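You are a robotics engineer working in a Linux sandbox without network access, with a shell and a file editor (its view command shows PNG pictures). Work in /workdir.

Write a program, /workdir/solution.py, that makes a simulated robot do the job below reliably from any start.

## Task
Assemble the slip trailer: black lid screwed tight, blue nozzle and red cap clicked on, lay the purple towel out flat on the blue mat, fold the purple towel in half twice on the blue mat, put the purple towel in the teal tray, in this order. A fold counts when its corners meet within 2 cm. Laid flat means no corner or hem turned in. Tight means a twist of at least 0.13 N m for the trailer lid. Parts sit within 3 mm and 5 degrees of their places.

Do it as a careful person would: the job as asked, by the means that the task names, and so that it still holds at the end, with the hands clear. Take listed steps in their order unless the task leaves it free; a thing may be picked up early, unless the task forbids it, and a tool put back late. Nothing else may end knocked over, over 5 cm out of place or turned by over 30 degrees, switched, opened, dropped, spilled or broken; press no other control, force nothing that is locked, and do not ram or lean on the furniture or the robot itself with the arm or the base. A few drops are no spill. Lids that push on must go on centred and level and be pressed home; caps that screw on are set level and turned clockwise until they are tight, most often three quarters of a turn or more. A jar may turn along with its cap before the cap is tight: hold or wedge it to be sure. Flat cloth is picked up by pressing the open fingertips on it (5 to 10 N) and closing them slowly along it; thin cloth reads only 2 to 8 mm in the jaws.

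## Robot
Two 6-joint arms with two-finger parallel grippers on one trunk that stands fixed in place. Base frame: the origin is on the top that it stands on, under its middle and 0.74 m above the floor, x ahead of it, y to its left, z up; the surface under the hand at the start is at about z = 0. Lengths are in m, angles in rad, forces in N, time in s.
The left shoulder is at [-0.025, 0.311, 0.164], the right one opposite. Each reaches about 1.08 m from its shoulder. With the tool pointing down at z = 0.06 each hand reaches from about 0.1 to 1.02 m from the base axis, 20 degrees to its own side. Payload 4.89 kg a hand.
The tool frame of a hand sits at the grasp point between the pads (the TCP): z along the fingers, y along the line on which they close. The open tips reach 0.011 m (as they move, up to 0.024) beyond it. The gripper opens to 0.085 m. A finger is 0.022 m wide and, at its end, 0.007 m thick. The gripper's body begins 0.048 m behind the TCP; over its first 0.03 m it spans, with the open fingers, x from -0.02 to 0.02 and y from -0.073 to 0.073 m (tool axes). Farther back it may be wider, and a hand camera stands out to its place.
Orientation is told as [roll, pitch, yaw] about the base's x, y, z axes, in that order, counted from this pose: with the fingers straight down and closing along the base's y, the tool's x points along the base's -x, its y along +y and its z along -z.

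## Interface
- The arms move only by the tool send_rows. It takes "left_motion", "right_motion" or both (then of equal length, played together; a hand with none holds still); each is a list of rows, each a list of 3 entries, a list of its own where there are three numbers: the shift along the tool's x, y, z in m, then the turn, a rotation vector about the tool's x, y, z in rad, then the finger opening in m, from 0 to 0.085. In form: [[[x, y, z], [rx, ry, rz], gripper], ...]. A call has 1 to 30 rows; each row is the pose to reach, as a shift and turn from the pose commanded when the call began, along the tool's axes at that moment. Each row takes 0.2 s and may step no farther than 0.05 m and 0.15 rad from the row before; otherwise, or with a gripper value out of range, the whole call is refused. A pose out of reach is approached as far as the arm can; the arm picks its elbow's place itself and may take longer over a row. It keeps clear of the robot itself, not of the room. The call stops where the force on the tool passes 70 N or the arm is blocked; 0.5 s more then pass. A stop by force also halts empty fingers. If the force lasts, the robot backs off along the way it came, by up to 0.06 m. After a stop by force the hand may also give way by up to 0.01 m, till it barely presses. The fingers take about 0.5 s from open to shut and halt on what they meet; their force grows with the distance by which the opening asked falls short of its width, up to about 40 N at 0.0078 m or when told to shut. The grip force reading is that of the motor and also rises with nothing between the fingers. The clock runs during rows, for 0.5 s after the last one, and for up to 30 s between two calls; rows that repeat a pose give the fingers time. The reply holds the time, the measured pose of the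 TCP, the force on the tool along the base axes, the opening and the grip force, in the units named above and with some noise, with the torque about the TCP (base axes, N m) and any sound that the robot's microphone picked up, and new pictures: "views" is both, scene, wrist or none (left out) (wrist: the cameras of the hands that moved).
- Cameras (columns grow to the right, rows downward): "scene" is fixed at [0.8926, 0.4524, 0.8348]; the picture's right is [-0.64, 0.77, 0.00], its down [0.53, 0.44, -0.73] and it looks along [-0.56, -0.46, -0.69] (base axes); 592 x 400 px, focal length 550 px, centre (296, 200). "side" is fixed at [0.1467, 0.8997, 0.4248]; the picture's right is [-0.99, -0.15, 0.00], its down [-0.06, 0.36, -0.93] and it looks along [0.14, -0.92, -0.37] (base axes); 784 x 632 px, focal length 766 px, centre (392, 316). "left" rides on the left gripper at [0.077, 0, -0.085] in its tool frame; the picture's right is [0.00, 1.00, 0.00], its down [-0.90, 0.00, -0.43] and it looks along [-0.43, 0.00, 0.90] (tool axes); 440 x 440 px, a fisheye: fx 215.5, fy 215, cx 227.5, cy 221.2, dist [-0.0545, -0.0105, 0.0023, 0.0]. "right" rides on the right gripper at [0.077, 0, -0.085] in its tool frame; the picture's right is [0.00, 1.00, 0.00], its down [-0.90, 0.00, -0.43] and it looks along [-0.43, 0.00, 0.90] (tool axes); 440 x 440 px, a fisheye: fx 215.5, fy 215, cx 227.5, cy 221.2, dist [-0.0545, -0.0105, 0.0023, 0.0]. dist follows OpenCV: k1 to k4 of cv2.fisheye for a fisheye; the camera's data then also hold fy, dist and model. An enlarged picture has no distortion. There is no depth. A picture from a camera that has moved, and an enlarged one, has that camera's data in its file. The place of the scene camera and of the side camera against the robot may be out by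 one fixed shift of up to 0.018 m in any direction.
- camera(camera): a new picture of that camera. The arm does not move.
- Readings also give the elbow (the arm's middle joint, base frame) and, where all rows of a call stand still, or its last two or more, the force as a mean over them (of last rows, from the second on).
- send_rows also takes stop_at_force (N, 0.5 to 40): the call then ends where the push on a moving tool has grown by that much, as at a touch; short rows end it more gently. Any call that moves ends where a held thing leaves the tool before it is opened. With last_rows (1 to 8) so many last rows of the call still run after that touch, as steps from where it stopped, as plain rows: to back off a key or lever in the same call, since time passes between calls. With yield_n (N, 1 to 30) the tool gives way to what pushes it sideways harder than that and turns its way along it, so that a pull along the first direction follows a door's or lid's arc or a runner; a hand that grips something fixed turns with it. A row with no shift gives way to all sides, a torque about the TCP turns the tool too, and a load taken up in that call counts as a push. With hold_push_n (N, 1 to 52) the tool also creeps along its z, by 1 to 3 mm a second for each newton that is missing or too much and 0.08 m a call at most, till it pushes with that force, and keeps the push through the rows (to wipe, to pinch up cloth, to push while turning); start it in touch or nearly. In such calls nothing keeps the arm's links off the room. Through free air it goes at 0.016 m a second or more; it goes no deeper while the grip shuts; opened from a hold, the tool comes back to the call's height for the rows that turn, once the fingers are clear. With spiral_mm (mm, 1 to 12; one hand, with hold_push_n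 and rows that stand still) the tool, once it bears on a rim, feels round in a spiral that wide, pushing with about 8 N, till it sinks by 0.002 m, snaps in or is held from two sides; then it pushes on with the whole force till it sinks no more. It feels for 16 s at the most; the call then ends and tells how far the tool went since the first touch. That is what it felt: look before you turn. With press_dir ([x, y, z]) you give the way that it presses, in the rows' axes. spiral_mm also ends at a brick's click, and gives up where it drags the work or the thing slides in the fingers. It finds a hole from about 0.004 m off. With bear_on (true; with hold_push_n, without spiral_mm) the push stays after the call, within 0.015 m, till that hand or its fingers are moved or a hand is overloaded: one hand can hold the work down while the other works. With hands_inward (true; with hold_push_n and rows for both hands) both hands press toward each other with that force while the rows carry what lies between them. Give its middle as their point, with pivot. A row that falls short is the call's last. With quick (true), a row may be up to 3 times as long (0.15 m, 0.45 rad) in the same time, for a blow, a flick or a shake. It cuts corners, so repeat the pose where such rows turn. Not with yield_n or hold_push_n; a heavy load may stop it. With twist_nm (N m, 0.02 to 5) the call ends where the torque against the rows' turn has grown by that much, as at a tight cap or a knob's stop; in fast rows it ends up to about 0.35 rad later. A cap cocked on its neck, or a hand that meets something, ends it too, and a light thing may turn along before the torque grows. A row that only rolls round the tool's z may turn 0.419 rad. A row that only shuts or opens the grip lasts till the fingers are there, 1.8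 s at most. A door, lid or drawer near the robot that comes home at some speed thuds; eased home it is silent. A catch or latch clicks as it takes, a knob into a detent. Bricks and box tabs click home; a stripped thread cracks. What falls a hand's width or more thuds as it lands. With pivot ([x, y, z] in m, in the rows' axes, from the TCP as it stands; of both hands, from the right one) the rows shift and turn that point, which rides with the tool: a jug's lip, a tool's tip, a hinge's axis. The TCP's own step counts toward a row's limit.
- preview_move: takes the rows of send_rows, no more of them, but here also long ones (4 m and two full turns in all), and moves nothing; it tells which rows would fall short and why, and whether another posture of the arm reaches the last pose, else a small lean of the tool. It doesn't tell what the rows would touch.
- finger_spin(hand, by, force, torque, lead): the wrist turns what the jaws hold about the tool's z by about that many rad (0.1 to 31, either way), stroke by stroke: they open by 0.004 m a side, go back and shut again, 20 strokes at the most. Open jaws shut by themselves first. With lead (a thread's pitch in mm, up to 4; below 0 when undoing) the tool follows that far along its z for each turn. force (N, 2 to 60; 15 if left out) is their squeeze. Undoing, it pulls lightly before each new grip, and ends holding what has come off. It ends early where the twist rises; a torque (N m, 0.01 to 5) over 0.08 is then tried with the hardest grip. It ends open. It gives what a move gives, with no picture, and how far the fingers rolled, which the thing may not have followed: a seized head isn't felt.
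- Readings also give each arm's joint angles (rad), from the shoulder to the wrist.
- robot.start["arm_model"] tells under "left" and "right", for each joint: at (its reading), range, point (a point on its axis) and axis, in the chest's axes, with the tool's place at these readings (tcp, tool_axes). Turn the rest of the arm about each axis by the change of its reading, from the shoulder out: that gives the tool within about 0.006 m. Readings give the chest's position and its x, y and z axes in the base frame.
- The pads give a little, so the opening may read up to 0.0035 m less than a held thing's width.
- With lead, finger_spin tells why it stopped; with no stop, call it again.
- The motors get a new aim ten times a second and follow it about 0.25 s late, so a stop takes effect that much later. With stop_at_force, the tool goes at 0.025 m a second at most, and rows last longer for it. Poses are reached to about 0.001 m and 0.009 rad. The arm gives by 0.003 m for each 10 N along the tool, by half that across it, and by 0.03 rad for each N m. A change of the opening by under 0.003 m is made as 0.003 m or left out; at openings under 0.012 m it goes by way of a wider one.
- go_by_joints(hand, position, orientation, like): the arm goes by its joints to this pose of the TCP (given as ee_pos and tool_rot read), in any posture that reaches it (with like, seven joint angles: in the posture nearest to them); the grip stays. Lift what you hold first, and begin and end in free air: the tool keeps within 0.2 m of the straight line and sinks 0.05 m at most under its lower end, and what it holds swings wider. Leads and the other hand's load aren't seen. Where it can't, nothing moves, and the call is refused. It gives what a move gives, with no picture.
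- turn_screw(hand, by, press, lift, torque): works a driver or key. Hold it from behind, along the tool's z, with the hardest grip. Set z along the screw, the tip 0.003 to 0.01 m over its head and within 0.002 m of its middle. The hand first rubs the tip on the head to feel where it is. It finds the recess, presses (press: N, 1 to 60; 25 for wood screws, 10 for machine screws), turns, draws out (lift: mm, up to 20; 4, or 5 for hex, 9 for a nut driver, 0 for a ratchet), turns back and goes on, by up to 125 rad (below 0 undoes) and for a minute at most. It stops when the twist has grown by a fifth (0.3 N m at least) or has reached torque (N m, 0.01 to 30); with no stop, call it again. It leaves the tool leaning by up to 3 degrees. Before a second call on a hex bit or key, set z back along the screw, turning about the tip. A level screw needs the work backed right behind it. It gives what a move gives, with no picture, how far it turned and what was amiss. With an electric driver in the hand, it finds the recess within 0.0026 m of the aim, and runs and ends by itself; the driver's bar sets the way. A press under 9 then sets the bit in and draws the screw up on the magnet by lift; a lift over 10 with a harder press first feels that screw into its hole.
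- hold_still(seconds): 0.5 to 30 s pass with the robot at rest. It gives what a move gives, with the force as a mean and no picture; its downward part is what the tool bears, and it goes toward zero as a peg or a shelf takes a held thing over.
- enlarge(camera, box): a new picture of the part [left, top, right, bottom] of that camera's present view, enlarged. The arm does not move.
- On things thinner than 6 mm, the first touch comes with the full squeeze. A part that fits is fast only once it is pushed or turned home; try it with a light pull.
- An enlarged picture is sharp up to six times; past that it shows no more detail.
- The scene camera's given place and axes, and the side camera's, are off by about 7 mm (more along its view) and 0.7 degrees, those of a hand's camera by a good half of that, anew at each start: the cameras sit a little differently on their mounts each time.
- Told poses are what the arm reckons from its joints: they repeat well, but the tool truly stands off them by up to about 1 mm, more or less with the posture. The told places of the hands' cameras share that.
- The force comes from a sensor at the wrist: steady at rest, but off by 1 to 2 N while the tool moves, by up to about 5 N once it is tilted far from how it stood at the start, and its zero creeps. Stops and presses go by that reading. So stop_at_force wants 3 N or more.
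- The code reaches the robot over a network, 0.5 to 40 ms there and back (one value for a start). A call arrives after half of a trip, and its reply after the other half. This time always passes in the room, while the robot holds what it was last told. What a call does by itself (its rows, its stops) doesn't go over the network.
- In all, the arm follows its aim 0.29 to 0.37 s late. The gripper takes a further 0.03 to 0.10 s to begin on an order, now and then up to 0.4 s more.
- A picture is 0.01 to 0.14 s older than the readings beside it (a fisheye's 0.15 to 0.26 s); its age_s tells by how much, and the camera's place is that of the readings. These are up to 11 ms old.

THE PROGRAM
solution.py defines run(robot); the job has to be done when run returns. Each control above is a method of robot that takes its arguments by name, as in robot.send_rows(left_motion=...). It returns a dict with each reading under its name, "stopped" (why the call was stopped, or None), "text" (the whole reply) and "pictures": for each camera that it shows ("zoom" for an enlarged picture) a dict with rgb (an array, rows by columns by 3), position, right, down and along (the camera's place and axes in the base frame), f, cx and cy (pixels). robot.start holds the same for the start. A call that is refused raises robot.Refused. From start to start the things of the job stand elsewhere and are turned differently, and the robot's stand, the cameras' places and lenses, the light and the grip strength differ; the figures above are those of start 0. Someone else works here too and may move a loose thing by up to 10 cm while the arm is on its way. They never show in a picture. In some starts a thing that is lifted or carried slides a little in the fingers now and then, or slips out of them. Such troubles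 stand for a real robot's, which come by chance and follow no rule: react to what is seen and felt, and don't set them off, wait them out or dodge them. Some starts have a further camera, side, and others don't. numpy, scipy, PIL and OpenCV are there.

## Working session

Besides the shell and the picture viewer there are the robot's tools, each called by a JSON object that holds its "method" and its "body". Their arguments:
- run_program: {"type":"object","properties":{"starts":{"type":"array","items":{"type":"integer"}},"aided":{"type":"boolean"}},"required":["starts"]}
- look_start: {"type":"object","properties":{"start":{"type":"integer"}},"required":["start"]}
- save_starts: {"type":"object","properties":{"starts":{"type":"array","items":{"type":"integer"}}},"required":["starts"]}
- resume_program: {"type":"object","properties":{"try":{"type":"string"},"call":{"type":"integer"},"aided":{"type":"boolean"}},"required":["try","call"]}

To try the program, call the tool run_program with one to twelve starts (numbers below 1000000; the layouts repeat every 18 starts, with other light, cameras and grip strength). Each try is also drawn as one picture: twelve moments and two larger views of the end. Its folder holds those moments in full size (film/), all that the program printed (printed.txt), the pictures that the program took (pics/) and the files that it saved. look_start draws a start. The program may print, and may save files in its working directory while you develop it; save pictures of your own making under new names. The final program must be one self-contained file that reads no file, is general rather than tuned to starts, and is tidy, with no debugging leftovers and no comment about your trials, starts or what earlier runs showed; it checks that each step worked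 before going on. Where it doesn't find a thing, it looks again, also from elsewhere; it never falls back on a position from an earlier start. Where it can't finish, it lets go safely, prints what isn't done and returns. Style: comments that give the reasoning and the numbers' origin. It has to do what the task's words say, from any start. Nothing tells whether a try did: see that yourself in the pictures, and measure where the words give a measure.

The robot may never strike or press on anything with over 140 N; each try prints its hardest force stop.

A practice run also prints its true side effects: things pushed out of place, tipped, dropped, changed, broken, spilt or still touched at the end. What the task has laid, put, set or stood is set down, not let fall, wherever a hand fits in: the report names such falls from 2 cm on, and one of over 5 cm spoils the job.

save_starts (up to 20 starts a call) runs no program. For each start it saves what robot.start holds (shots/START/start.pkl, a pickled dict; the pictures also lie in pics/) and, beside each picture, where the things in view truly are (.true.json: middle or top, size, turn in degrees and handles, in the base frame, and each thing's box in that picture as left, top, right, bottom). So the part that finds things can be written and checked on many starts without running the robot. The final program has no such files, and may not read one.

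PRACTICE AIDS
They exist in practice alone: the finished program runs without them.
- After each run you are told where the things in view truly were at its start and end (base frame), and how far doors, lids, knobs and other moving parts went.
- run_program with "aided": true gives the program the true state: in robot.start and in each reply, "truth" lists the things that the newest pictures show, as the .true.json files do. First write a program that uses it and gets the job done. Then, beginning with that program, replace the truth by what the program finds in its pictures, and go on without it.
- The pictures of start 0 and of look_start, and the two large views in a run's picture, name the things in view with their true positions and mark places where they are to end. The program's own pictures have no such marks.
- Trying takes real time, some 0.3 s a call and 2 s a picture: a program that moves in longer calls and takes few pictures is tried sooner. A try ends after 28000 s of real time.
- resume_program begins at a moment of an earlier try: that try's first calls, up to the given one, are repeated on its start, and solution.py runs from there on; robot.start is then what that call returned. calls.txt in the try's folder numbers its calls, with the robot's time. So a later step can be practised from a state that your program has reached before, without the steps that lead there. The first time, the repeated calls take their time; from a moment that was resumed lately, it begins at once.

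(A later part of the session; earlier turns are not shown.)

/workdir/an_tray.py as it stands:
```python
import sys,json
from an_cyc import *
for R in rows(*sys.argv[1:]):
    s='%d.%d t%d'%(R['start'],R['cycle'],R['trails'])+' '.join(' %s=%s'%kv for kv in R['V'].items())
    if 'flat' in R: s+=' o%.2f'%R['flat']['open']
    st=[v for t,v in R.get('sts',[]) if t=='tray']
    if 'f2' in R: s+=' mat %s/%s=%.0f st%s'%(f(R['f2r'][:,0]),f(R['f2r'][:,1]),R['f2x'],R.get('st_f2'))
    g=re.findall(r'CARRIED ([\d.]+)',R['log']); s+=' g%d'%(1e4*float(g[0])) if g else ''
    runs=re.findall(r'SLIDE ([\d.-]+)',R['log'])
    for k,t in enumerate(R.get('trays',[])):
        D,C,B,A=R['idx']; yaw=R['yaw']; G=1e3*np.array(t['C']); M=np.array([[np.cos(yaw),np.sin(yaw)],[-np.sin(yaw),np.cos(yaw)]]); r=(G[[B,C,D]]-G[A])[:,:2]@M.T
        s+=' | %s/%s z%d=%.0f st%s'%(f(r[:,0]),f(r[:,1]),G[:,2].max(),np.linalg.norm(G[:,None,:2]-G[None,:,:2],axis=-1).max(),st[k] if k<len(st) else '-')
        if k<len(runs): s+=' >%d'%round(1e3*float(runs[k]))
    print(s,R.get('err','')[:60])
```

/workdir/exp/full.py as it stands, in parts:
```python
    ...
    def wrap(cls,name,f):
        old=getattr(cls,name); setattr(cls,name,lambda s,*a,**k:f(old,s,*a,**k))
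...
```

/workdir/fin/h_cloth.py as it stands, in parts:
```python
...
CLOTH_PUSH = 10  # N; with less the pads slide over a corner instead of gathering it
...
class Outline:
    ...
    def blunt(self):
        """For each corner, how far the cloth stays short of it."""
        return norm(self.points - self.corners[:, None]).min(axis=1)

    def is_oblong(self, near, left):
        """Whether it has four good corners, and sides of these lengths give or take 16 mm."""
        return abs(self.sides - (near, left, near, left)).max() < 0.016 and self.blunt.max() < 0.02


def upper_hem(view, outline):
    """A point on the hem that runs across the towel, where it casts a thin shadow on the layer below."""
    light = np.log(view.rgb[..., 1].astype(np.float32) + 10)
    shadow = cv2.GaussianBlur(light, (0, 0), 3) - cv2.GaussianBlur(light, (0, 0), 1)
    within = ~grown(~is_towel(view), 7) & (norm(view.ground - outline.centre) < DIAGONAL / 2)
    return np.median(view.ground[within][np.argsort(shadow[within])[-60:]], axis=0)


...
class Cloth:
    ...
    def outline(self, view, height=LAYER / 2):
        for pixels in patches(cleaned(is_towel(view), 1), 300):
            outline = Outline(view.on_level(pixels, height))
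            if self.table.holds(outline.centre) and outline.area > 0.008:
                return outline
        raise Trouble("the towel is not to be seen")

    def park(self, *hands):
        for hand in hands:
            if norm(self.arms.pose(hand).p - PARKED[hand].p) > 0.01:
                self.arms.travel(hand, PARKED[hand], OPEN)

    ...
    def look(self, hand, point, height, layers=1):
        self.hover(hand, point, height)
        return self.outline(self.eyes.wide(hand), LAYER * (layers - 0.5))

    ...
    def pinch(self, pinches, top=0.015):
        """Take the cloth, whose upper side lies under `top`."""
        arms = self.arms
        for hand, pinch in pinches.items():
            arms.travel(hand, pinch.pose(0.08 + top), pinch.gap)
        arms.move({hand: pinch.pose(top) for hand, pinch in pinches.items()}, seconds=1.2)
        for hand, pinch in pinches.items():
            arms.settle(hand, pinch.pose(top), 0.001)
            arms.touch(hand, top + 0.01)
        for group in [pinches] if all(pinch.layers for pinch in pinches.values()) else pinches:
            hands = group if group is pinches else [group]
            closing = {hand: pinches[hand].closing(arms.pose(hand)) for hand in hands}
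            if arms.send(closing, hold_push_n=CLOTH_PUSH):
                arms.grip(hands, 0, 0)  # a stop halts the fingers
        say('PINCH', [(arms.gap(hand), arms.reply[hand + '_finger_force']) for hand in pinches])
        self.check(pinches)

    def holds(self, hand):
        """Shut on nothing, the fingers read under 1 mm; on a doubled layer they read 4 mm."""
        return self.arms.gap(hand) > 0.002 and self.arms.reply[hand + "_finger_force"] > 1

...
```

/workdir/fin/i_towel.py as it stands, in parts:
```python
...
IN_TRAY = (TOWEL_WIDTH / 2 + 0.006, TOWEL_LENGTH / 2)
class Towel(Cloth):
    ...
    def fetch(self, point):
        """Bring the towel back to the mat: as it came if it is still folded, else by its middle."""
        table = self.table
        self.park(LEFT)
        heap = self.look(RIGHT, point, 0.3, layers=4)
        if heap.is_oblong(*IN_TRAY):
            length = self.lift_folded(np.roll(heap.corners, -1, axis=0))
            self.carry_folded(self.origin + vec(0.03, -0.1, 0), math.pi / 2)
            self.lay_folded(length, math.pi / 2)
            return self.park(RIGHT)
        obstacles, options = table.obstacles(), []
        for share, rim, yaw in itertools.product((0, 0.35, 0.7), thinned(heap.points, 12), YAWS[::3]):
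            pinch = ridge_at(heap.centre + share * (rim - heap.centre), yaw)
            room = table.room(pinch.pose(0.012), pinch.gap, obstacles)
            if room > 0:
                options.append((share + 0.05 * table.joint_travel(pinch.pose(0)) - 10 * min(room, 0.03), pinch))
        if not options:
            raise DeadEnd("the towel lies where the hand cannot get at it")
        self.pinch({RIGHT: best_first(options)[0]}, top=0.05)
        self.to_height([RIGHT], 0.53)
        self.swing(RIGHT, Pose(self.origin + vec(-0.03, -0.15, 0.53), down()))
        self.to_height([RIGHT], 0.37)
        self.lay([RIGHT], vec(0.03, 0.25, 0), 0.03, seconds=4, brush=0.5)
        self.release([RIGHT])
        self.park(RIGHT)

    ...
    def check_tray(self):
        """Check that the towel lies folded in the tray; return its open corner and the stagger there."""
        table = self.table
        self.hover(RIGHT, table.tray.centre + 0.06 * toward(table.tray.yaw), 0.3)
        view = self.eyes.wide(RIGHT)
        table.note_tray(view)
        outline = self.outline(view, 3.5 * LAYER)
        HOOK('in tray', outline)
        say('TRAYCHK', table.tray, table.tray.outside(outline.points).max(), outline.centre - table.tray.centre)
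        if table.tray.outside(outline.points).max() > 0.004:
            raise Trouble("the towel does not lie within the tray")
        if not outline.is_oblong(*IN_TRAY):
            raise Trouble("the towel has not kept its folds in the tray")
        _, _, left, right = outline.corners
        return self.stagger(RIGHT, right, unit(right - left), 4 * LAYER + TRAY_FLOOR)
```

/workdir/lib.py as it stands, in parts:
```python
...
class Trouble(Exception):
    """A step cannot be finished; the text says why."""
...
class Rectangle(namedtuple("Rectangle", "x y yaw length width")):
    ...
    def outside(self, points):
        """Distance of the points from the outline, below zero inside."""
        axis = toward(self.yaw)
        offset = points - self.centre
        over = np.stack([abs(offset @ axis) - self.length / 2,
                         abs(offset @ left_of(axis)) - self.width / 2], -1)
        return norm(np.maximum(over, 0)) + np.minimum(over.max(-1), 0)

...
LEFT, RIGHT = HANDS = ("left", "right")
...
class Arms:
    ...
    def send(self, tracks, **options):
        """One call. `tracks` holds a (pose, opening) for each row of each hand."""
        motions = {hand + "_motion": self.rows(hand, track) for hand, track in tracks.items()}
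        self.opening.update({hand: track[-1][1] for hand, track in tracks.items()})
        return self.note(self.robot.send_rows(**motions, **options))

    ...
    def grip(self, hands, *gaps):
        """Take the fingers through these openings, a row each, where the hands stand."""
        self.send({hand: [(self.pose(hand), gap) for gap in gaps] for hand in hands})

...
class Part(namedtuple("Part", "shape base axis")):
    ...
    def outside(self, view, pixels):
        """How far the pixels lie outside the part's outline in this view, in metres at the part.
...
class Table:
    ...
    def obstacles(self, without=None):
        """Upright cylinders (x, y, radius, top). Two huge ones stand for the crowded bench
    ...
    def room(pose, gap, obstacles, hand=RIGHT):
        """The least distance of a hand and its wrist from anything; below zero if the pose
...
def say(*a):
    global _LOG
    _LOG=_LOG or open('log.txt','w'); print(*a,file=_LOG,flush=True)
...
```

```bash
cd /workdir && python3 - <<'E'
p='fin/h_cloth.py'; s=open(p).read()
old='''            if arms.send(closing, hold_push_n=CLOTH_PUSH):
                arms.grip(hands, 0, 0)  # a stop halts the fingers
'''
new='''            arms.send(closing, hold_push_n=CLOTH_PUSH)
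        # Fingers that shut while they press down may stall well under their 20 to 40 N, and cloth
        # slips out of such a grip. A new order frees them; it has to differ by 3 mm to count.
        for hand, gap in itertools.product(pinches, (0.0031, 0.012)):
            if arms.reply[hand + "_finger_force"] < 16:
                say('WEAK', hand, gap, arms.gap(hand), arms.reply[hand + '_finger_force'])
                arms.grip([hand], gap, 0)
'''
assert old in s; s=s.replace(old,new)
old=s[s.index('    def is_oblong'):s.index('def upper_hem')]
new='''    def is_oblong(self, near, left, slack=0.016):
        """Whether it has four good corners, and sides of these lengths give or take `slack`."""
        return abs(self.sides - (near, left, near, left)).max() < slack and self.blunt.max() < 0.02


'''
s=s.replace(old,new); open(p,'w').write(s)
p='fin/i_towel.py'; s=open(p).read()
old=s[s.index('        """Bring the towel back to the mat: as it came'):s.index('        obstacles, options = table.obstacles(), []')]
new='''        """Bring the towel back to the mat, by a spot near its middle where the hand has room."""
        table = self.table
        self.park(LEFT)
        heap = self.look(RIGHT, point, 0.3, layers=4)
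'''
s=s.replace(old,new)
s=s.replace('''        if table.tray.outside(outline.points).max() > 0.004:''','''        if table.tray.outside(outline.points).max() > 0.01:  # a hem that leans on the wall seems 5 mm out''')
s=s.replace("outline.is_oblong(*IN_TRAY):\n            raise","outline.is_oblong(*IN_TRAY, slack=0.025):\n            raise")
open(p,'w').write(s)
p='exp/full.py'; s=open(p).read()
s=s.replace("    WW=[]\n","""    WW=[]
    def sq(old,W,*a):
        old(W,*a)
        if plan.get('fail')=='tray' and cyc[0]<=1: raise Trouble('forced tray')
    wrap(Towel,'square_up',sq)
""")
open(p,'w').write(s)
E
./b.sh exp/full.py '[{"towel":1,"tries":3,"fail":"tray"}]'; python3 -c "
print([s for s in range(230,250) if s%18 not in (6,8,15)])"
```

```text
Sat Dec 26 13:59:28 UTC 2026
[230, 232, 233, 234, 235, 236, 237, 238, 239, 241, 243, 244, 245, 246, 247, 248]
```

{"method": "run_program", "body": {"starts": [230,232,233,234,235,236,237,238,239,241], "aided": true}}

```text
start 230: the program ran to its end; ended at 619 s after 291 calls; force stops 1, the hardest at 70 N; side effects: none; picture: runs/090_start230/film.png
truly, at the start (base frame, m): slip trailer bottle middle [0.384, -0.231, 0.042], turned -91.0 degrees; trailer lid middle [0.245, -0.283, 0.013], turned -71.0 degrees; trailer nozzle middle [0.182, -0.213, 0.007], turned -64.0 degrees; nozzle cap middle [0.114, -0.266, 0.008], turned 71.0 degrees; purple towel middle [0.25, 0.122, 0.021], its own corners [[0.169, 0.104, 0.003], [0.273, 0.198, 0.004], [0.382, 0.105, 0.003], [0.189, 0.025, 0.003]], 29% lying open; blue mat top [0.37, 0.075, 0.0], turned -90.0 degrees; teal tray top [0.409, -0.452, 0.004], turned -94.0 degrees; teal tray middle [0.409, -0.452, 0.02], turned -4.0 degrees
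truly, at the end (base frame, m): slip trailer bottle middle [0.384, -0.231, 0.042], turned -91.0 degrees; trailer lid middle [0.245, -0.283, 0.013], turned -71.0 degrees; trailer nozzle middle [0.182, -0.213, 0.007], turned -64.0 degrees; nozzle cap middle [0.114, -0.266, 0.008], turned 71.0 degrees; purple towel middle [0.423, 0.078, 0.003], its own corners [[0.292, -0.123, 0.003], [0.284, 0.27, 0.015], [0.558, 0.269, 0.003], [0.561, -0.118, 0.007]], 98% lying open; blue mat top [0.37, 0.075, 0.0], turned -90.0 degrees; teal tray top [0.408, -0.455, 0.004], turned -94.0 degrees; teal tray middle [0.408, -0.455, 0.02], turned -4.0 degrees; folded orange t-shirt middle [0.301, 0.5, 0.031], turned -89.0 degrees; folded orange t-shirt middle [0.3, 0.492, 0.01], turned -91.0 degrees; orange t-shirt middle [0.605, 0.525, 0.036], its own corners (two of the hem, then the upper outer ends) [[0.535, 0.523, 0.006], [0.596, 0.524, 0.006], [0.635, 0.429, 0.005], [0.548, 0.606, 0.009]], the middle of its top edge [0.69, 0.527, 0.007], 19% lying open; shirt basket middle [0.6, 0.52, 0.03], turned -90.0 degrees; round sponge middle [0.82, -0.51, 0.134]; clay pat middle [0.81, -0.4, 0.134], turned -81.0 degrees; clay pat middle [0.81, -0.325, 0.134], turned -79.0 degrees
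truly, parts that move: clay scale tare button slides from 0 (shut) to 2 (open) mm: -0 at the start, -0 to -0 on the way, -0 at the end
Mishap: forced tray.
Mishap: the right hand has no hold of the towel.
Mishap: a move ended early (stopped in row 25 (left hand): the force on the tool passed its limit at 70 N (the readings are from after the stop); the commanded pose is now the measured one).
Not done (a move ended early (stopped in row 25 (left hand): the force on the tool passed its limit at 70 N (the readings are from after the stop); the commanded pose is now the measured one)): lay the towel out, fold it twice and put it in the tray

start 232: the program ran to its end; ended at 786 s after 368 calls; force stops 0; side effects: none; picture: runs/090_start232/film.png
truly, at the start (base frame, m): slip trailer bottle middle [0.53, -0.169, 0.042], turned 169.0 degrees; trailer lid middle [0.407, -0.199, 0.013], turned 144.0 degrees; trailer nozzle middle [0.257, -0.175, 0.007], turned -163.0 degrees; nozzle cap middle [0.475, -0.21, 0.008], turned -83.0 degrees; purple towel middle [0.3, 0.172, 0.021], its own corners [[0.219, 0.154, 0.003], [0.323, 0.248, 0.004], [0.432, 0.155, 0.003], [0.239, 0.074, 0.003]], 29% lying open; blue mat top [0.42, 0.125, 0.0], turned -90.0 degrees; teal tray top [0.33, -0.395, 0.004], turned -94.0 degrees; clay pat middle [0.86, -0.2, 0.134], turned -79.0 degrees; teal tray middle [0.33, -0.395, 0.02], turned -4.0 degrees
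truly, at the end (base frame, m): slip trailer bottle middle [0.53, -0.169, 0.042], turned 169.0 degrees; trailer lid middle [0.407, -0.199, 0.013], turned 144.0 degrees; trailer nozzle middle [0.257, -0.175, 0.007], turned -163.0 degrees; nozzle cap middle [0.475, -0.21, 0.008], turned -83.0 degrees; purple towel middle [0.501, 0.124, 0.004], its own corners [[0.377, 0.321, 0.003], [0.37, -0.077, 0.003], [0.601, -0.068, 0.003], [0.616, 0.321, 0.003]], 87% lying open; blue mat top [0.42, 0.125, 0.0], turned -90.0 degrees; teal tray top [0.33, -0.397, 0.004], turned -94.0 degrees; folded orange t-shirt middle [0.351, 0.55, 0.031], turned -89.0 degrees; folded orange t-shirt middle [0.35, 0.542, 0.01], turned -91.0 degrees; teal tray middle [0.33, -0.397, 0.02], turned -4.0 degrees; orange t-shirt middle [0.655, 0.575, 0.036], its own corners (two of the hem, then the upper outer ends) [[0.585, 0.573, 0.006], [0.647, 0.574, 0.006], [0.685, 0.479, 0.005], [0.598, 0.655, 0.009]], the middle of its top edge [0.74, 0.577, 0.007], 19% lying open; shirt basket middle [0.65, 0.57, 0.03], turned -90.0 degrees
truly, parts that move: clay scale tare button slides from 0 (shut) to 2 (open) mm: -0 at the start, -0 to -0 on the way, -0 at the end
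Mishap: forced tray.
Mishap: a move ended early (stopped in row 14 (left hand): the held thing left the tool; the commanded pose is now the measured one).
Mishap: the towel does not lie flat.
Not done (the towel does not lie flat): lay the towel out, fold it twice and put it in the tray

start 233: the program ran to its end; ended at 1034 s after 509 calls; force stops 0; side effects: none; picture: runs/090_start233/film.png
truly, at the start (base frame, m): slip trailer bottle middle [0.583, -0.319, 0.042], turned 60.0 degrees; trailer lid middle [0.441, -0.272, 0.013], turned 137.0 degrees; trailer nozzle middle [0.352, -0.261, 0.007], turned 149.0 degrees; nozzle cap middle [0.321, -0.329, 0.008], turned -3.0 degrees; purple towel middle [0.3, 0.072, 0.021], its own corners [[0.219, 0.054, 0.003], [0.323, 0.148, 0.004], [0.432, 0.055, 0.003], [0.239, -0.026, 0.003]], 29% lying open; blue mat top [0.42, 0.025, 0.0], turned -90.0 degrees; teal tray top [0.369, -0.48, 0.004], turned -86.0 degrees; teal tray middle [0.369, -0.48, 0.02], turned 4.0 degrees
truly, at the end (base frame, m): slip trailer bottle middle [0.583, -0.319, 0.042], turned 60.0 degrees; trailer lid middle [0.441, -0.272, 0.013], turned 137.0 degrees; trailer nozzle middle [0.352, -0.261, 0.007], turned 149.0 degrees; nozzle cap middle [0.321, -0.329, 0.008], turned -3.0 degrees; purple towel middle [0.35, -0.529, 0.016], its own corners [[0.452, -0.577, 0.028], [0.447, -0.59, 0.014], [0.447, -0.587, 0.01], [0.448, -0.581, 0.007]], 27% lying open; blue mat top [0.42, 0.025, 0.0], turned -90.0 degrees; teal tray top [0.37, -0.486, 0.004], turned -86.0 degrees; teal tray middle [0.37, -0.486, 0.02], turned 4.0 degrees; folded orange t-shirt middle [0.351, 0.45, 0.031], turned -89.0 degrees; folded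 orange t-shirt middle [0.35, 0.442, 0.01], turned -91.0 degrees; orange t-shirt middle [0.655, 0.475, 0.036], its own corners (two of the hem, then the upper outer ends) [[0.585, 0.473, 0.006], [0.647, 0.474, 0.006], [0.685, 0.379, 0.005], [0.598, 0.555, 0.009]], the middle of its top edge [0.74, 0.477, 0.007], 19% lying open; shirt basket middle [0.65, 0.47, 0.03], turned -90.0 degrees
truly, parts that move: clay scale tare button slides from 0 (shut) to 2 (open) mm: -0 at the start, -0 to -0 on the way, -0 at the end
Mishap: forced tray.
Mishap: the corners of the second fold do not meet.
Done.

start 234: the program ran to its end; ended at 852 s after 410 calls; force stops 0; side effects: none; picture: runs/090_start234/film.png
truly, at the start (base frame, m): slip trailer bottle middle [0.543, -0.162, 0.042], turned 14.0 degrees; trailer lid middle [0.409, -0.198, 0.013], turned -108.0 degrees; trailer nozzle middle [0.233, -0.135, 0.007], turned -75.0 degrees; nozzle cap middle [0.278, -0.233, 0.008], turned 59.0 degrees; purple towel middle [0.3, 0.172, 0.021], its own corners [[0.219, 0.154, 0.003], [0.323, 0.248, 0.004], [0.432, 0.155, 0.003], [0.239, 0.074, 0.003]], 29% lying open; blue mat top [0.42, 0.125, 0.0], turned -90.0 degrees; teal tray top [0.489, -0.382, 0.004], turned -85.0 degrees; teal tray middle [0.489, -0.382, 0.02], turned 5.0 degrees; round sponge middle [0.87, -0.46, 0.134]; clay pat middle [0.86, -0.35, 0.134], turned -81.0 degrees; clay pat middle [0.86, -0.2, 0.134], turned -79.0 degrees; clay pat middle [0.86, -0.275, 0.134], turned -79.0 degrees; word stamp middle [0.84, -0.86, 0.149], turned -175.0 degrees; tile press die tray middle [0.97, -0.662, 0.141], slid to 0.0 (shut 0.0, open 0.115)
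truly, at the end (base frame, m): slip trailer bottle middle [0.543, -0.162, 0.042], turned 14.0 degrees; trailer lid middle [0.409, -0.198, 0.013], turned -108.0 degrees; trailer nozzle middle [0.233, -0.135, 0.007], turned -75.0 degrees; nozzle cap middle [0.278, -0.233, 0.008], turned 59.0 degrees; purple towel middle [0.474, -0.432, 0.016], its own corners [[0.576, -0.478, 0.029], [0.572, -0.491, 0.014], [0.571, -0.487, 0.01], [0.571, -0.482, 0.007]], 27% lying open; blue mat top [0.42, 0.125, 0.0], turned -90.0 degrees; teal tray top [0.49, -0.39, 0.004], turned -85.0 degrees; folded orange t-shirt middle [0.351, 0.55, 0.031], turned -89.0 degrees; teal tray middle [0.49, -0.39, 0.02], turned 5.0 degrees; folded orange t-shirt middle [0.35, 0.542, 0.01], turned -91.0 degrees; orange t-shirt middle [0.655, 0.575, 0.036], its own corners (two of the hem, then the upper outer ends) [[0.585, 0.573, 0.006], [0.647, 0.574, 0.006], [0.685, 0.479, 0.005], [0.598, 0.655, 0.009]], the middle of its top edge [0.74, 0.577, 0.007], 19% lying open; shirt basket middle [0.65, 0.57, 0.03], turned -90.0 degrees
truly, parts that move: tile press die tray slides from 0 (shut) to 115 (open) mm: 0 at the start, 0 to 0 on the way, 0 at the end; clay scale tare button slides from 0 (shut) to 2 (open) mm: -0 at the start, -0 to -0 on the way, -0 at the end
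Mishap: forced tray.
Done.

start 235: the program ran to its end; ended at 1106 s after 526 calls; force stops 0; side effects: none; picture: runs/090_start235/film.png
truly, at the start (base frame, m): slip trailer bottle middle [0.511, -0.189, 0.042], turned -31.0 degrees; trailer lid middle [0.213, -0.176, 0.013], turned -91.0 degrees; trailer nozzle middle [0.337, -0.223, 0.007], turned -31.0 degrees; nozzle cap middle [0.248, -0.225, 0.008], turned 94.0 degrees; purple towel middle [0.25, 0.172, 0.021], its own corners [[0.169, 0.154, 0.003], [0.273, 0.248, 0.004], [0.382, 0.155, 0.003], [0.189, 0.074, 0.003]], 29% lying open; blue mat top [0.37, 0.125, 0.0], turned -90.0 degrees; teal tray top [0.42, -0.414, 0.004], turned -75.0 degrees; teal tray middle [0.42, -0.414, 0.02], turned 15.0 degrees; clay pat middle [0.81, -0.2, 0.134], turned -79.0 degrees; clay pat middle [0.81, -0.275, 0.134], turned -79.0 degrees; round sponge middle [0.82, -0.46, 0.134]
truly, at the end (base frame, m): slip trailer bottle middle [0.511, -0.189, 0.042], turned -31.0 degrees; trailer lid middle [0.213, -0.176, 0.013], turned -91.0 degrees; trailer nozzle middle [0.337, -0.223, 0.007], turned -31.0 degrees; nozzle cap middle [0.248, -0.225, 0.008], turned 94.0 degrees; purple towel middle [0.403, -0.47, 0.016], its own corners [[0.506, -0.508, 0.008], [0.51, -0.5, 0.007], [0.511, -0.494, 0.033], [0.511, -0.51, 0.013]], 26% lying open; blue mat top [0.37, 0.125, 0.0], turned -90.0 degrees; teal tray top [0.422, -0.421, 0.004], turned -75.0 degrees; folded orange t-shirt middle [0.301, 0.55, 0.031], turned -89.0 degrees; teal tray middle [0.422, -0.421, 0.02], turned 15.0 degrees; folded orange t-shirt middle [0.3, 0.542, 0.01], turned -91.0 degrees; orange t-shirt middle [0.605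, 0.575, 0.036], its own corners (two of the hem, then the upper outer ends) [[0.535, 0.573, 0.006], [0.597, 0.574, 0.006], [0.635, 0.479, 0.005], [0.548, 0.655, 0.009]], the middle of its top edge [0.69, 0.577, 0.007], 19% lying open; shirt basket middle [0.6, 0.57, 0.03], turned -90.0 degrees; round sponge middle [0.82, -0.46, 0.134]; clay pat middle [0.81, -0.35, 0.134], turned -81.0 degrees
truly, parts that move: clay scale tare button slides from 0 (shut) to 2 (open) mm: -0 at the start, -0 to -0 on the way, -0 at the end
Mishap: forced tray.
Mishap: the corners of the second fold do not meet.
Done.

start 236: the program ran to its end; ended at 749 s after 385 calls; force stops 0; side effects: none; picture: runs/090_start236/film.png
truly, at the start (base frame, m): slip trailer bottle middle [0.579, -0.176, 0.042], turned -90.0 degrees; trailer lid middle [0.358, -0.207, 0.013], turned -66.0 degrees; trailer nozzle middle [0.222, -0.265, 0.007], turned 170.0 degrees; nozzle cap middle [0.487, -0.168, 0.008], turned 136.0 degrees; purple towel middle [0.3, 0.172, 0.021], its own corners [[0.219, 0.154, 0.003], [0.323, 0.248, 0.004], [0.432, 0.155, 0.003], [0.239, 0.074, 0.003]], 29% lying open; blue mat top [0.42, 0.125, 0.0], turned -90.0 degrees; teal tray top [0.451, -0.405, 0.004], turned -76.0 degrees; teal tray middle [0.451, -0.405, 0.02], turned 14.0 degrees; clay pat middle [0.86, -0.2, 0.134], turned -79.0 degrees; round sponge middle [0.87, -0.46, 0.134]; clay pat middle [0.86, -0.275, 0.134], turned -79.0 degrees
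truly, at the end (base frame, m): slip trailer bottle middle [0.579, -0.176, 0.042], turned -90.0 degrees; trailer lid middle [0.358, -0.207, 0.013], turned -66.0 degrees; trailer nozzle middle [0.222, -0.265, 0.007], turned 170.0 degrees; nozzle cap middle [0.487, -0.168, 0.008], turned 136.0 degrees; purple towel middle [0.438, -0.457, 0.016], its own corners [[0.541, -0.499, 0.01], [0.54, -0.494, 0.007], [0.546, -0.488, 0.031], [0.543, -0.502, 0.013]], 27% lying open; blue mat top [0.42, 0.125, 0.0], turned -90.0 degrees; teal tray top [0.452, -0.412, 0.004], turned -76.0 degrees; folded orange t-shirt middle [0.351, 0.55, 0.031], turned -89.0 degrees; teal tray middle [0.452, -0.412, 0.02], turned 14.0 degrees; folded orange t-shirt middle [0.35, 0.542, 0.01], turned -91.0 degrees; orange t-shirt middle [0.655, 0.575, 0.036], its own corners (two of the hem, then the upper outer ends) [[0.585, 0.573, 0.006], [0.647, 0.574, 0.006], [0.685, 0.479, 0.005], [0.598, 0.655, 0.009]], the middle of its top edge [0.74, 0.577, 0.007], 19% lying open; shirt basket middle [0.65, 0.57, 0.03], turned -90.0 degrees
truly, parts that move: clay scale tare button slides from 0 (shut) to 2 (open) mm: -0 at the start, -0 to -0 on the way, -0 at the end
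Mishap: forced tray.
Done.

start 237: the program ran to its end; ended at 812 s after 410 calls; force stops 0; side effects: none; picture: runs/090_start237/film.png
truly, at the start (base frame, m): slip trailer bottle middle [0.501, -0.186, 0.042], turned -41.0 degrees; trailer lid middle [0.402, -0.205, 0.013], turned 78.0 degrees; trailer nozzle middle [0.348, -0.168, 0.007], turned 51.0 degrees; nozzle cap middle [0.301, -0.201, 0.008], turned -13.0 degrees; purple towel middle [0.3, 0.172, 0.021], its own corners [[0.219, 0.154, 0.003], [0.323, 0.248, 0.004], [0.432, 0.155, 0.003], [0.239, 0.074, 0.003]], 29% lying open; blue mat top [0.42, 0.125, 0.0], turned -90.0 degrees; teal tray top [0.417, -0.397, 0.004], turned -77.0 degrees; teal tray middle [0.417, -0.397, 0.02], turned 13.0 degrees; round sponge middle [0.87, -0.46, 0.134]; clay pat middle [0.86, -0.35, 0.134], turned -81.0 degrees; clay pat middle [0.86, -0.2, 0.134], turned -79.0 degrees; clay pat middle [0.86, -0.275, 0.134], turned -79.0 degrees
truly, at the end (base frame, m): slip trailer bottle middle [0.501, -0.186, 0.042], turned -41.0 degrees; trailer lid middle [0.402, -0.205, 0.013], turned 78.0 degrees; trailer nozzle middle [0.348, -0.168, 0.007], turned 51.0 degrees; nozzle cap middle [0.301, -0.201, 0.008], turned -13.0 degrees; purple towel middle [0.402, -0.452, 0.016], its own corners [[0.506, -0.494, 0.011], [0.507, -0.488, 0.007], [0.508, -0.487, 0.033], [0.506, -0.494, 0.034]], 26% lying open; blue mat top [0.42, 0.125, 0.0], turned -90.0 degrees; teal tray top [0.419, -0.404, 0.004], turned -77.0 degrees; folded orange t-shirt middle [0.351, 0.55, 0.031], turned -89.0 degrees; teal tray middle [0.419, -0.404, 0.02], turned 13.0 degrees; folded orange t-shirt middle [0.35,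 0.542, 0.01], turned -91.0 degrees; orange t-shirt middle [0.655, 0.575, 0.036], its own corners (two of the hem, then the upper outer ends) [[0.585, 0.573, 0.006], [0.647, 0.574, 0.006], [0.685, 0.479, 0.005], [0.598, 0.655, 0.009]], the middle of its top edge [0.74, 0.577, 0.007], 19% lying open; shirt basket middle [0.65, 0.57, 0.03], turned -90.0 degrees
truly, parts that move: clay scale tare button slides from 0 (shut) to 2 (open) mm: -0 at the start, -0 to -0 on the way, -0 at the end
Mishap: forced tray.
Mishap: a move ended early (stopped in row 8 (left hand): the held thing left the tool; the commanded pose is now the measured one).
Done.

start 238: the program ran to its end; ended at 464 s after 221 calls; force stops 0; side effects: none; picture: runs/090_start238/film.png
truly, at the start (base frame, m): slip trailer bottle middle [0.427, -0.225, 0.042], turned -122.0 degrees; trailer lid middle [0.155, -0.22, 0.013], turned -87.0 degrees; trailer nozzle middle [0.309, -0.23, 0.007], turned -28.0 degrees; nozzle cap middle [0.501, -0.227, 0.008], turned 64.0 degrees; purple towel middle [0.25, 0.122, 0.021], its own corners [[0.169, 0.104, 0.003], [0.273, 0.198, 0.004], [0.382, 0.105, 0.003], [0.189, 0.025, 0.003]], 29% lying open; blue mat top [0.37, 0.075, 0.0], turned -90.0 degrees; teal tray top [0.361, -0.447, 0.004], turned -101.0 degrees; clay pat middle [0.81, -0.25, 0.134], turned -79.0 degrees; teal tray middle [0.361, -0.447, 0.02], turned -11.0 degrees; clay pat middle [0.81, -0.325, 0.134], turned -79.0 degrees; round sponge middle [0.82, -0.51, 0.134]; clay pat middle [0.81, -0.4, 0.134], turned -81.0 degrees
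truly, at the end (base frame, m): slip trailer bottle middle [0.427, -0.225, 0.042], turned -122.0 degrees; trailer lid middle [0.155, -0.22, 0.013], turned -87.0 degrees; trailer nozzle middle [0.309, -0.23, 0.007], turned -28.0 degrees; nozzle cap middle [0.501, -0.227, 0.008], turned 64.0 degrees; purple towel middle [0.333, -0.486, 0.016], its own corners [[0.407, -0.563, 0.036], [0.406, -0.569, 0.013], [0.404, -0.569, 0.007], [0.415, -0.563, 0.007]], 27% lying open; blue mat top [0.37, 0.075, 0.0], turned -90.0 degrees; teal tray top [0.361, -0.45, 0.004], turned -101.0 degrees; folded orange t-shirt middle [0.301, 0.5, 0.031], turned -89.0 degrees; teal tray middle [0.361, -0.45, 0.02], turned -11.0 degrees; folded orange t-shirt middle [0.3, 0.492, 0.01], turned -91.0 degrees; orange t-shirt middle [0.605, 0.525, 0.036], its own corners (two of the hem, then the upper outer ends) [[0.535, 0.523, 0.006], [0.596, 0.524, 0.006], [0.635, 0.429, 0.005], [0.548, 0.606, 0.009]], the middle of its top edge [0.69, 0.527, 0.007], 19% lying open; shirt basket middle [0.6, 0.52, 0.03], turned -90.0 degrees; round sponge middle [0.82, -0.51, 0.134]; clay pat middle [0.81, -0.4, 0.134], turned -81.0 degrees; clay pat middle [0.81, -0.325, 0.134], turned -79.0 degrees
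truly, parts that move: clay scale tare button slides from 0 (shut) to 2 (open) mm: -0 at the start, -0 to -0 on the way, -0 at the end
Mishap: forced tray.
Mishap: the right hand has no hold of the towel.
Mishap: the right hand has no hold of the towel.
Not done (the right hand has no hold of the towel): lay the towel out, fold it twice and put it in the tray

start 239: the program ran to its end; ended at 766 s after 378 calls; force stops 0; side effects: none; picture: runs/090_start239/film.png
truly, at the start (base frame, m): slip trailer bottle middle [0.235, -0.223, 0.042], turned 10.0 degrees; trailer lid middle [0.553, -0.229, 0.013], turned -9.0 degrees; trailer nozzle middle [0.389, -0.249, 0.007], turned -22.0 degrees; nozzle cap middle [0.485, -0.272, 0.008], turned 161.0 degrees; purple towel middle [0.25, 0.122, 0.021], its own corners [[0.169, 0.104, 0.003], [0.273, 0.198, 0.004], [0.382, 0.105, 0.003], [0.189, 0.024, 0.003]], 29% lying open; blue mat top [0.37, 0.075, 0.0], turned -90.0 degrees; teal tray top [0.339, -0.437, 0.004], turned -84.0 degrees; teal tray middle [0.339, -0.437, 0.02], turned 6.0 degrees; clay pat middle [0.81, -0.25, 0.134], turned -79.0 degrees
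truly, at the end (base frame, m): slip trailer bottle middle [0.235, -0.223, 0.042], turned 10.0 degrees; trailer lid middle [0.553, -0.229, 0.013], turned -9.0 degrees; trailer nozzle middle [0.389, -0.249, 0.007], turned -22.0 degrees; nozzle cap middle [0.485, -0.272, 0.008], turned 161.0 degrees; purple towel middle [0.32, -0.491, 0.016], its own corners [[0.425, -0.536, 0.027], [0.415, -0.549, 0.025], [0.414, -0.549, 0.008], [0.423, -0.538, 0.007]], 27% lying open; blue mat top [0.37, 0.075, 0.0], turned -90.0 degrees; teal tray top [0.34, -0.448, 0.004], turned -84.0 degrees; folded orange t-shirt middle [0.301, 0.5, 0.031], turned -89.0 degrees; teal tray middle [0.34, -0.448, 0.02], turned 6.0 degrees; folded orange t-shirt middle [0.3, 0.492, 0.01], turned -91.0 degrees; orange t-shirt middle [0.605, 0.525, 0.036], its own corners (two of the hem, then the upper outer ends) [[0.535, 0.523, 0.006], [0.597, 0.524, 0.006], [0.635, 0.429, 0.005], [0.548, 0.605, 0.009]], the middle of its top edge [0.69, 0.527, 0.007], 19% lying open; shirt basket middle [0.6, 0.52, 0.03], turned -90.0 degrees; round sponge middle [0.82, -0.51, 0.134]; clay pat middle [0.81, -0.4, 0.134], turned -81.0 degrees; clay pat middle [0.81, -0.325, 0.134], turned -79.0 degrees
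truly, parts that move: clay scale tare button slides from 0 (shut) to 2 (open) mm: -0 at the start, -0 to -0 on the way, -0 at the end
Mishap: forced tray.
Done.

start 241: the program ran to its end; ended at 763 s after 378 calls; force stops 0; side effects: none; picture: runs/090_start241/film.png
truly, at the start (base frame, m): slip trailer bottle middle [0.562, -0.212, 0.042], turned -61.0 degrees; trailer lid middle [0.438, -0.245, 0.013], turned -55.0 degrees; trailer nozzle middle [0.335, -0.245, 0.007], turned -90.0 degrees; nozzle cap middle [0.179, -0.233, 0.008], turned -171.0 degrees; purple towel middle [0.3, 0.122, 0.021], its own corners [[0.219, 0.104, 0.003], [0.323, 0.198, 0.004], [0.432, 0.105, 0.003], [0.239, 0.024, 0.003]], 29% lying open; blue mat top [0.42, 0.075, 0.0], turned -90.0 degrees; teal tray top [0.364, -0.431, 0.004], turned -101.0 degrees; teal tray middle [0.364, -0.431, 0.02], turned -11.0 degrees
truly, at the end (base frame, m): slip trailer bottle middle [0.562, -0.212, 0.042], turned -61.0 degrees; trailer lid middle [0.438, -0.245, 0.013], turned -55.0 degrees; trailer nozzle middle [0.335, -0.245, 0.007], turned -90.0 degrees; nozzle cap middle [0.179, -0.233, 0.008], turned -171.0 degrees; purple towel middle [0.326, -0.47, 0.016], its own corners [[0.394, -0.553, 0.01], [0.404, -0.552, 0.007], [0.409, -0.545, 0.032], [0.4, -0.555, 0.015]], 27% lying open; blue mat top [0.42, 0.075, 0.0], turned -90.0 degrees; teal tray top [0.363, -0.437, 0.004], turned -101.0 degrees; folded orange t-shirt middle [0.351, 0.5, 0.031], turned -89.0 degrees; teal tray middle [0.363, -0.437, 0.02], turned -11.0 degrees; folded orange t-shirt middle [0.35, 0.492, 0.01], turned -91.0 degrees; orange t-shirt middle [0.655, 0.525, 0.036],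 its own corners (two of the hem, then the upper outer ends) [[0.585, 0.523, 0.006], [0.647, 0.524, 0.006], [0.685, 0.429, 0.005], [0.598, 0.605, 0.009]], the middle of its top edge [0.74, 0.527, 0.007], 19% lying open; shirt basket middle [0.65, 0.52, 0.03], turned -90.0 degrees
truly, parts that move: clay scale tare button slides from 0 (shut) to 2 (open) mm: -0 at the start, -0 to -0 on the way, -0 at the end
Mishap: forced tray.
Done.
```

```bash
cd /workdir; python3 an_tray.py 090 | cut -c1-170; grep -h -A1 WEAK runs/090_*/log.txt | grep -v "^--" | sed 's/\[.*gap/gap/' | paste - - | awk '{printf "%s %s %s>%s/%s; ", $3,$4,$5,$(NF-1),$NF} END {print ""}'; grep -n -B8 "passed its limit" runs/090_start230/log.txt | head -12 | cut -c1-200;  grep -n -B12 "TROUBLE the right" runs/090_start238/log.txt | grep -v ">>" | cut -c1-180 | head -14
```

```text
230.0 t1 o0.97 mat 11,15,0/-2,-5,-3=16 st15.5 g127 | 8,12,-5/-3,-4,-1 z27=17 st17.0 >37 tray@178 forced tray
230.1 t0 flat@196 the right hand has no hold of the towel
230.2 t2 flat@282 a move ended early (stopped in row 25 (left hand): 
232.0 t1 o0.98 mat 9,17,0/-2,-8,-5=19 st16.0 g115 | 13,21,2/-10,-10,-4 z30=23 st17.0 >32 tray@196 forced tray
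232.1 t3 flat@292 a move ended early (stopped in row 14 (left hand): 
232.2 t1 flat@364 the towel does not lie flat
233.0 t1 o0.99 mat 7,14,-1/3,2,-4=16 st16.0 g120 | 6,10,-5/0,2,1 z27=15 st17.5 >39 tray@199 forced tray
233.1 t1 o0.95 mat -15,10,-16/37,42,38=43 st25.5 f2@337 the corners of the second fold do not meet
233.2 t1 o0.97 mat 6,14,-1/3,-7,-2=16 st16.0 g115 | 6,13,-5/-1,-2,3 z24=18 st18.0 >38 | 6,9,-4/-1,-2,4 z28=14 st14.0 
234.0 t1 o0.97 mat 9,16,-3/-4,-7,-1=20 st17.5 g123 | 8,13,-6/-2,-2,4 z29=19 st17.5 >35 tray@195 forced tray
234.1 t2 o0.98 mat 8,15,-1/2,-2,2=16 st15.5 g119 | 5,11,-6/0,1,6 z25=18 st17.5 >35 | 5,9,-4/0,0,5 z29=14 st13.5 
235.0 t1 o0.97 mat 11,15,0/-2,-3,0=15 st15.5 g129 | 9,11,-5/-4,0,3 z26=17 st16.0 >38 tray@180 forced tray
235.1 t2 o0.98 mat 10,44,11/4,-6,-2=44 stNone f2@334 the corners of the second fold do not meet
235.2 t1 o1.00 mat 8,15,-4/-2,-2,-2=19 st17.0 g137 | 8,15,-5/-5,-2,0 z28=20 st19.0 >41 | 7,10,-6/-6,-2,3 z33=16 st14.0 
236.0 t1 o0.99 mat 11,15,-3/0,-8,0=20 st17.0 g120 | 13,16,-4/-9,-10,-2 z29=21 st19.5 >35 tray@177 forced tray
236.1 t1 o0.99 mat 9,15,-1/-1,0,3=16 st17.0 g115 | 5,11,-8/0,2,6 z26=19 st19.0 >37 | 5,8,-4/0,1,7 z31=14 st14.5 
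237.0 t1 o0.98 mat 9,14,-2/-4,-6,-4=16 st16.0 g124 | 9,14,-3/-5,-4,0 z29=18 st17.0 >32 tray@196 forced tray
237.1 t1 flat@249 a move ended early (stopped in row 8 (left hand): t
237.2 t1 o0.97 mat 11,16,0/-6,-5,-4=17 st17.0 g128 | 7,11,-7/-1,4,8 z23=19 st18.0 >39 | 6,6,-1/-2,-2,1 z34=7 st8.5 
238.0 t1 o0.97 mat 11,16,2/-1,-4,-3=16 st14.5 g120 | 14,17,-1/-8,-6,-2 z28=18 st17.0 >35 tray@178 forced tray
238.1 t0 flat@197 the right hand has no hold of the towel
238.2 t0 flat@216 the right hand has no hold of the towel
239.0 t1 o0.94 mat 10,16,0/-3,-10,-1=19 st16.5 g112 | 13,19,0/-9,-12,-4 z28=22 st19.0 >39 tray@179 forced tray
239.1 t2 o0.99 mat 10,14,-1/-1,0,2=15 st15.0 g119 | 13,17,-3/-9,-5,1 z25=20 st18.5 >38 | 10,10,-2/-10,-9,2 z27=17 st13.0 
241.0 t1 o0.98 mat 11,13,-5/-2,-4,-1=18 st18.0 g137 | 11,13,-5/-4,-4,6 z28=21 st18.5 >34 tray@177 forced tray
241.1 t1 o0.98 mat 5,10,-6/-4,3,2=16 st16.0 g115 | 6,10,-9/-9,-3,2 z25=19 st18.5 >38 | 3,4,-8/-10,-3,3 z32=17 st13.5 
0.0031 0.006 9.8>0.0047/23.7; 0.0031 0.0 4.1>0.0/19.2; 0.0031 0.008 13.6>0.0055/20.6; 0.0031 0.0085 3.0>0.0053/23.7; 0.0031 0.0065 10.7>0.0045/23.6; 0.0031 0.0048 10.8>0.0048/10.4; 0.012 0.0048 10.4>0.0044/10.6; 0.0031 0.0044 12.8>0.004/12.6; 0.012 0.004 12.6>0.0044/7.3; 0.0031 0.0016 5.2>0.0/28.9; 0.0031 0.004 11.6>0.004/11.0; 0.012 0.004 11.0>0.0044/8.5; 0.0031 0.0044 7.9>0.0044/8.7; 0.012 0.0044 8.7>0.0032/39.1; 0.0031 0.0048 10.5>0.0048/10.2; 0.012 0.0048 10.2>0.0044/12.3; 0.0031 0.0063 9.7>0.0044/33.4; 0.0031 0.0063 11.0>0.0044/39.5; 0.0031 0.0057 8.6>0.0053/5.9; 0.012 0.0053 5.9>0.0044/11.3; 0.0031 0.004 9.8>0.0027/39.7; 0.0031 0.0063 7.9>0.0046/30.4; 0.0031 0.0059 11.0>0.0046/30.2; 0.0031 0.0059 12.7>0.0024/29.8; 0.0031 0.0063 7.3>0.0046/30.0; 0.0031 0.0059 9.2>0.0046/30.0; 0.0031 0.0061 7.9>0.0046/23.8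; 0.0031 0.0065 7.6>0.0049/23.6; 0.0031 0.0061 8.4>0.0049/23.4; 0.0031 0.0068 8.2>0.0053/18.8; 0.0031 0.0072 15.3>0.0072/14.5; 0.012 0.0072 14.5>0.0068/10.2; 0.0031 0.0061 9.5>0.0049/23.9; 0.0031 0.0061 7.5>0.0049/23.6; 0.0031 0.0068 7.8>0.0049/20.6; 0.0031 0.0 15.6>0.0/19.4; 0.0031 0.0049 3.1>0.0023/23.6; 0.0031 0.0065 5.2>0.0042/19.1; 0.0031 0.0061 7.8>0.0042/23.3; 0.0031 0.0065 8.6>0.0049/23.4; 0.0031 0.0068 7.5>0.0049/19.8; 0.0031 0.0023 6.8>0.0/31.3; 0.0031 0.0064 7.9>0.0044/28.7; 0.0031 0.0068 8.4>0.0048/24.1; 0.0031 0.0052 5.2>0.0052/5.0; 0.012 0.0052 5.0>0.0048/7.4; 0.0031 0.0048 6.9>0.004/4.0; 0.012 0.004 4.0>0.0/26.6; 0.0031 0.004 6.3>0.0036/4.6; 0.012 0.0036 4.6>0.0008/1.2; 0.0031 0.0046 11.6>0.0032/39.1; 0.0031 0.0063 9.9>0.0046/34.8; 0.0031 0.0064 6.2>0.0048/19.6; 0.0031 0.0068 9.3>0.006/7.7; 0.012 0.006 7.7>0.0044/22.9; 0.0031 0.0064 12.1>0.0052/22.5; 0.0031 0.0068 6.8>0.0052/18.8; 0.0031 0.0068 9.8>0.0048/23.0; 0.0031 0.0075 12.5>0.0048/22.9; 
343-279 r t 590.2 [0.4526, 0.0178, 0.0298] [0.01, 0.007, -1.051] F [0.9, 0.4, 2.9] T [-0.01, 0.07, 0.0] gap 0.0045 23.6 
344-PINCH [(0.0045, 23.6)]
345-280 l t 594.0 [0.2565, 0.2563, 0.3404] [-0.012, 0.015, 0.792] F [-0.5, -24.1, -0.9] T [-0.48, -0.05, 0.27] gap 0.0065 24.2 
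346-280 r t 594.0 [0.2439, -0.0836, 0.3358] [0.002, 0.017, -1.569] F [0.5, 24.6, 0.7] T [0.5, 0.02, -0.02] gap 0.004 24.3 
347-281 l t 595.9 [0.2568, 0.257, 0.2902] [-0.012, 0.015, 0.792] F [-0.5, -25.8, -0.8] T [-0.41, -0.04, 0.29] gap 0.0065 23.6 
348-281 r t 595.9 [0.244, -0.0845, 0.2906] [0.002, 0.019, -1.571] F [0.2, 25.6, 0.8] T [0.52, -0.04, -0.01] gap 0.004 24.2 
349-282 l t 601.4 [0.5305, 0.2567, 0.0477] [-0.004, 0.031, 0.789] F [-0.3, 0.2, 0.0] T [-0.02, -0.06, 0.0] gap 0.0 19.6 
350-282 r t 601.4 [0.5179, -0.0887, 0.0473] [0.002, 0.016, -1.569] F [-0.1, 0.5, 0.1] T [-0.07, -0.01, 0.02] gap 0.004 23.4 
351:    >> ['stopped in row 25 (left hand): the force on the tool passed its limit at 70 N (the readings are from after the stop); the commanded pose is now the measured one']
352:TROUBLE a move ended early (stopped in row 25 (left hand): the force on the tool passed its limit at 70 N (the readings are from after the stop); the commanded pose is now the measured one) 
230-190 camera {'camera': 'right'} flat
231-191 r t 384.7 [0.3281, -0.4836, 0.2001] [0.006, -0.003, 0.785] F [0.5, 0.6, 0.6] T [-0.08, 0.1, 0.02] gap 0.0408 0.0 
232-192 r t 385.5 [0.3278, -0.4845, 0.1519] [0.005, 0.0, 0.785] F [0.1, 0.3, 1.2] T [-0.03, 0.01, 0.0] gap 0.0408 0.0 
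233-193 r t 387.4 [0.328, -0.484, 0.073] [0.002, 0.0, 0.786] F [0.6, 0.6, 1.1] T [-0.05, 0.07, 0.01] gap 0.0408 0.0 
234-194 r t 390.0 [0.3281, -0.4844, 0.0426] [0.002, 0.0, 0.786] F [0.0, 0.3, 3.4] T [-0.04, -0.01, 0.02] gap 0.0408 0.4 {'stop_at_force': 3.0}
236-195 r t 398.1 [0.3282, -0.4844, 0.0407] [0.001, 0.0, 0.787] F [0.7, 0.6, 9.7] T [-0.06, 0.1, 0.02] gap 0.0048 6.9 {'hold_push_n': 10}
237-WEAK right 0.0031 0.0048 6.9
238-196 r t 405.3 [0.3285, -0.4848, 0.0437] [0.003, 0.0, 0.787] F [0.4, 0.0, 3.2] T [0.01, 0.09, 0.0] gap 0.004 4.0 
239-WEAK right 0.012 0.004 4.0
240-197 r t 406.9 [0.3285, -0.485, 0.0437] [0.001, -0.002, 0.787] F [1.0, 0.0, 2.7] T [0.03, 0.06, -0.01] gap 0.0 26.6 
241-PINCH [(0.0, 26.6)]
242:TROUBLE the right hand has no hold of the towel 
--
252-209 camera {'camera': 'right'} flat
```

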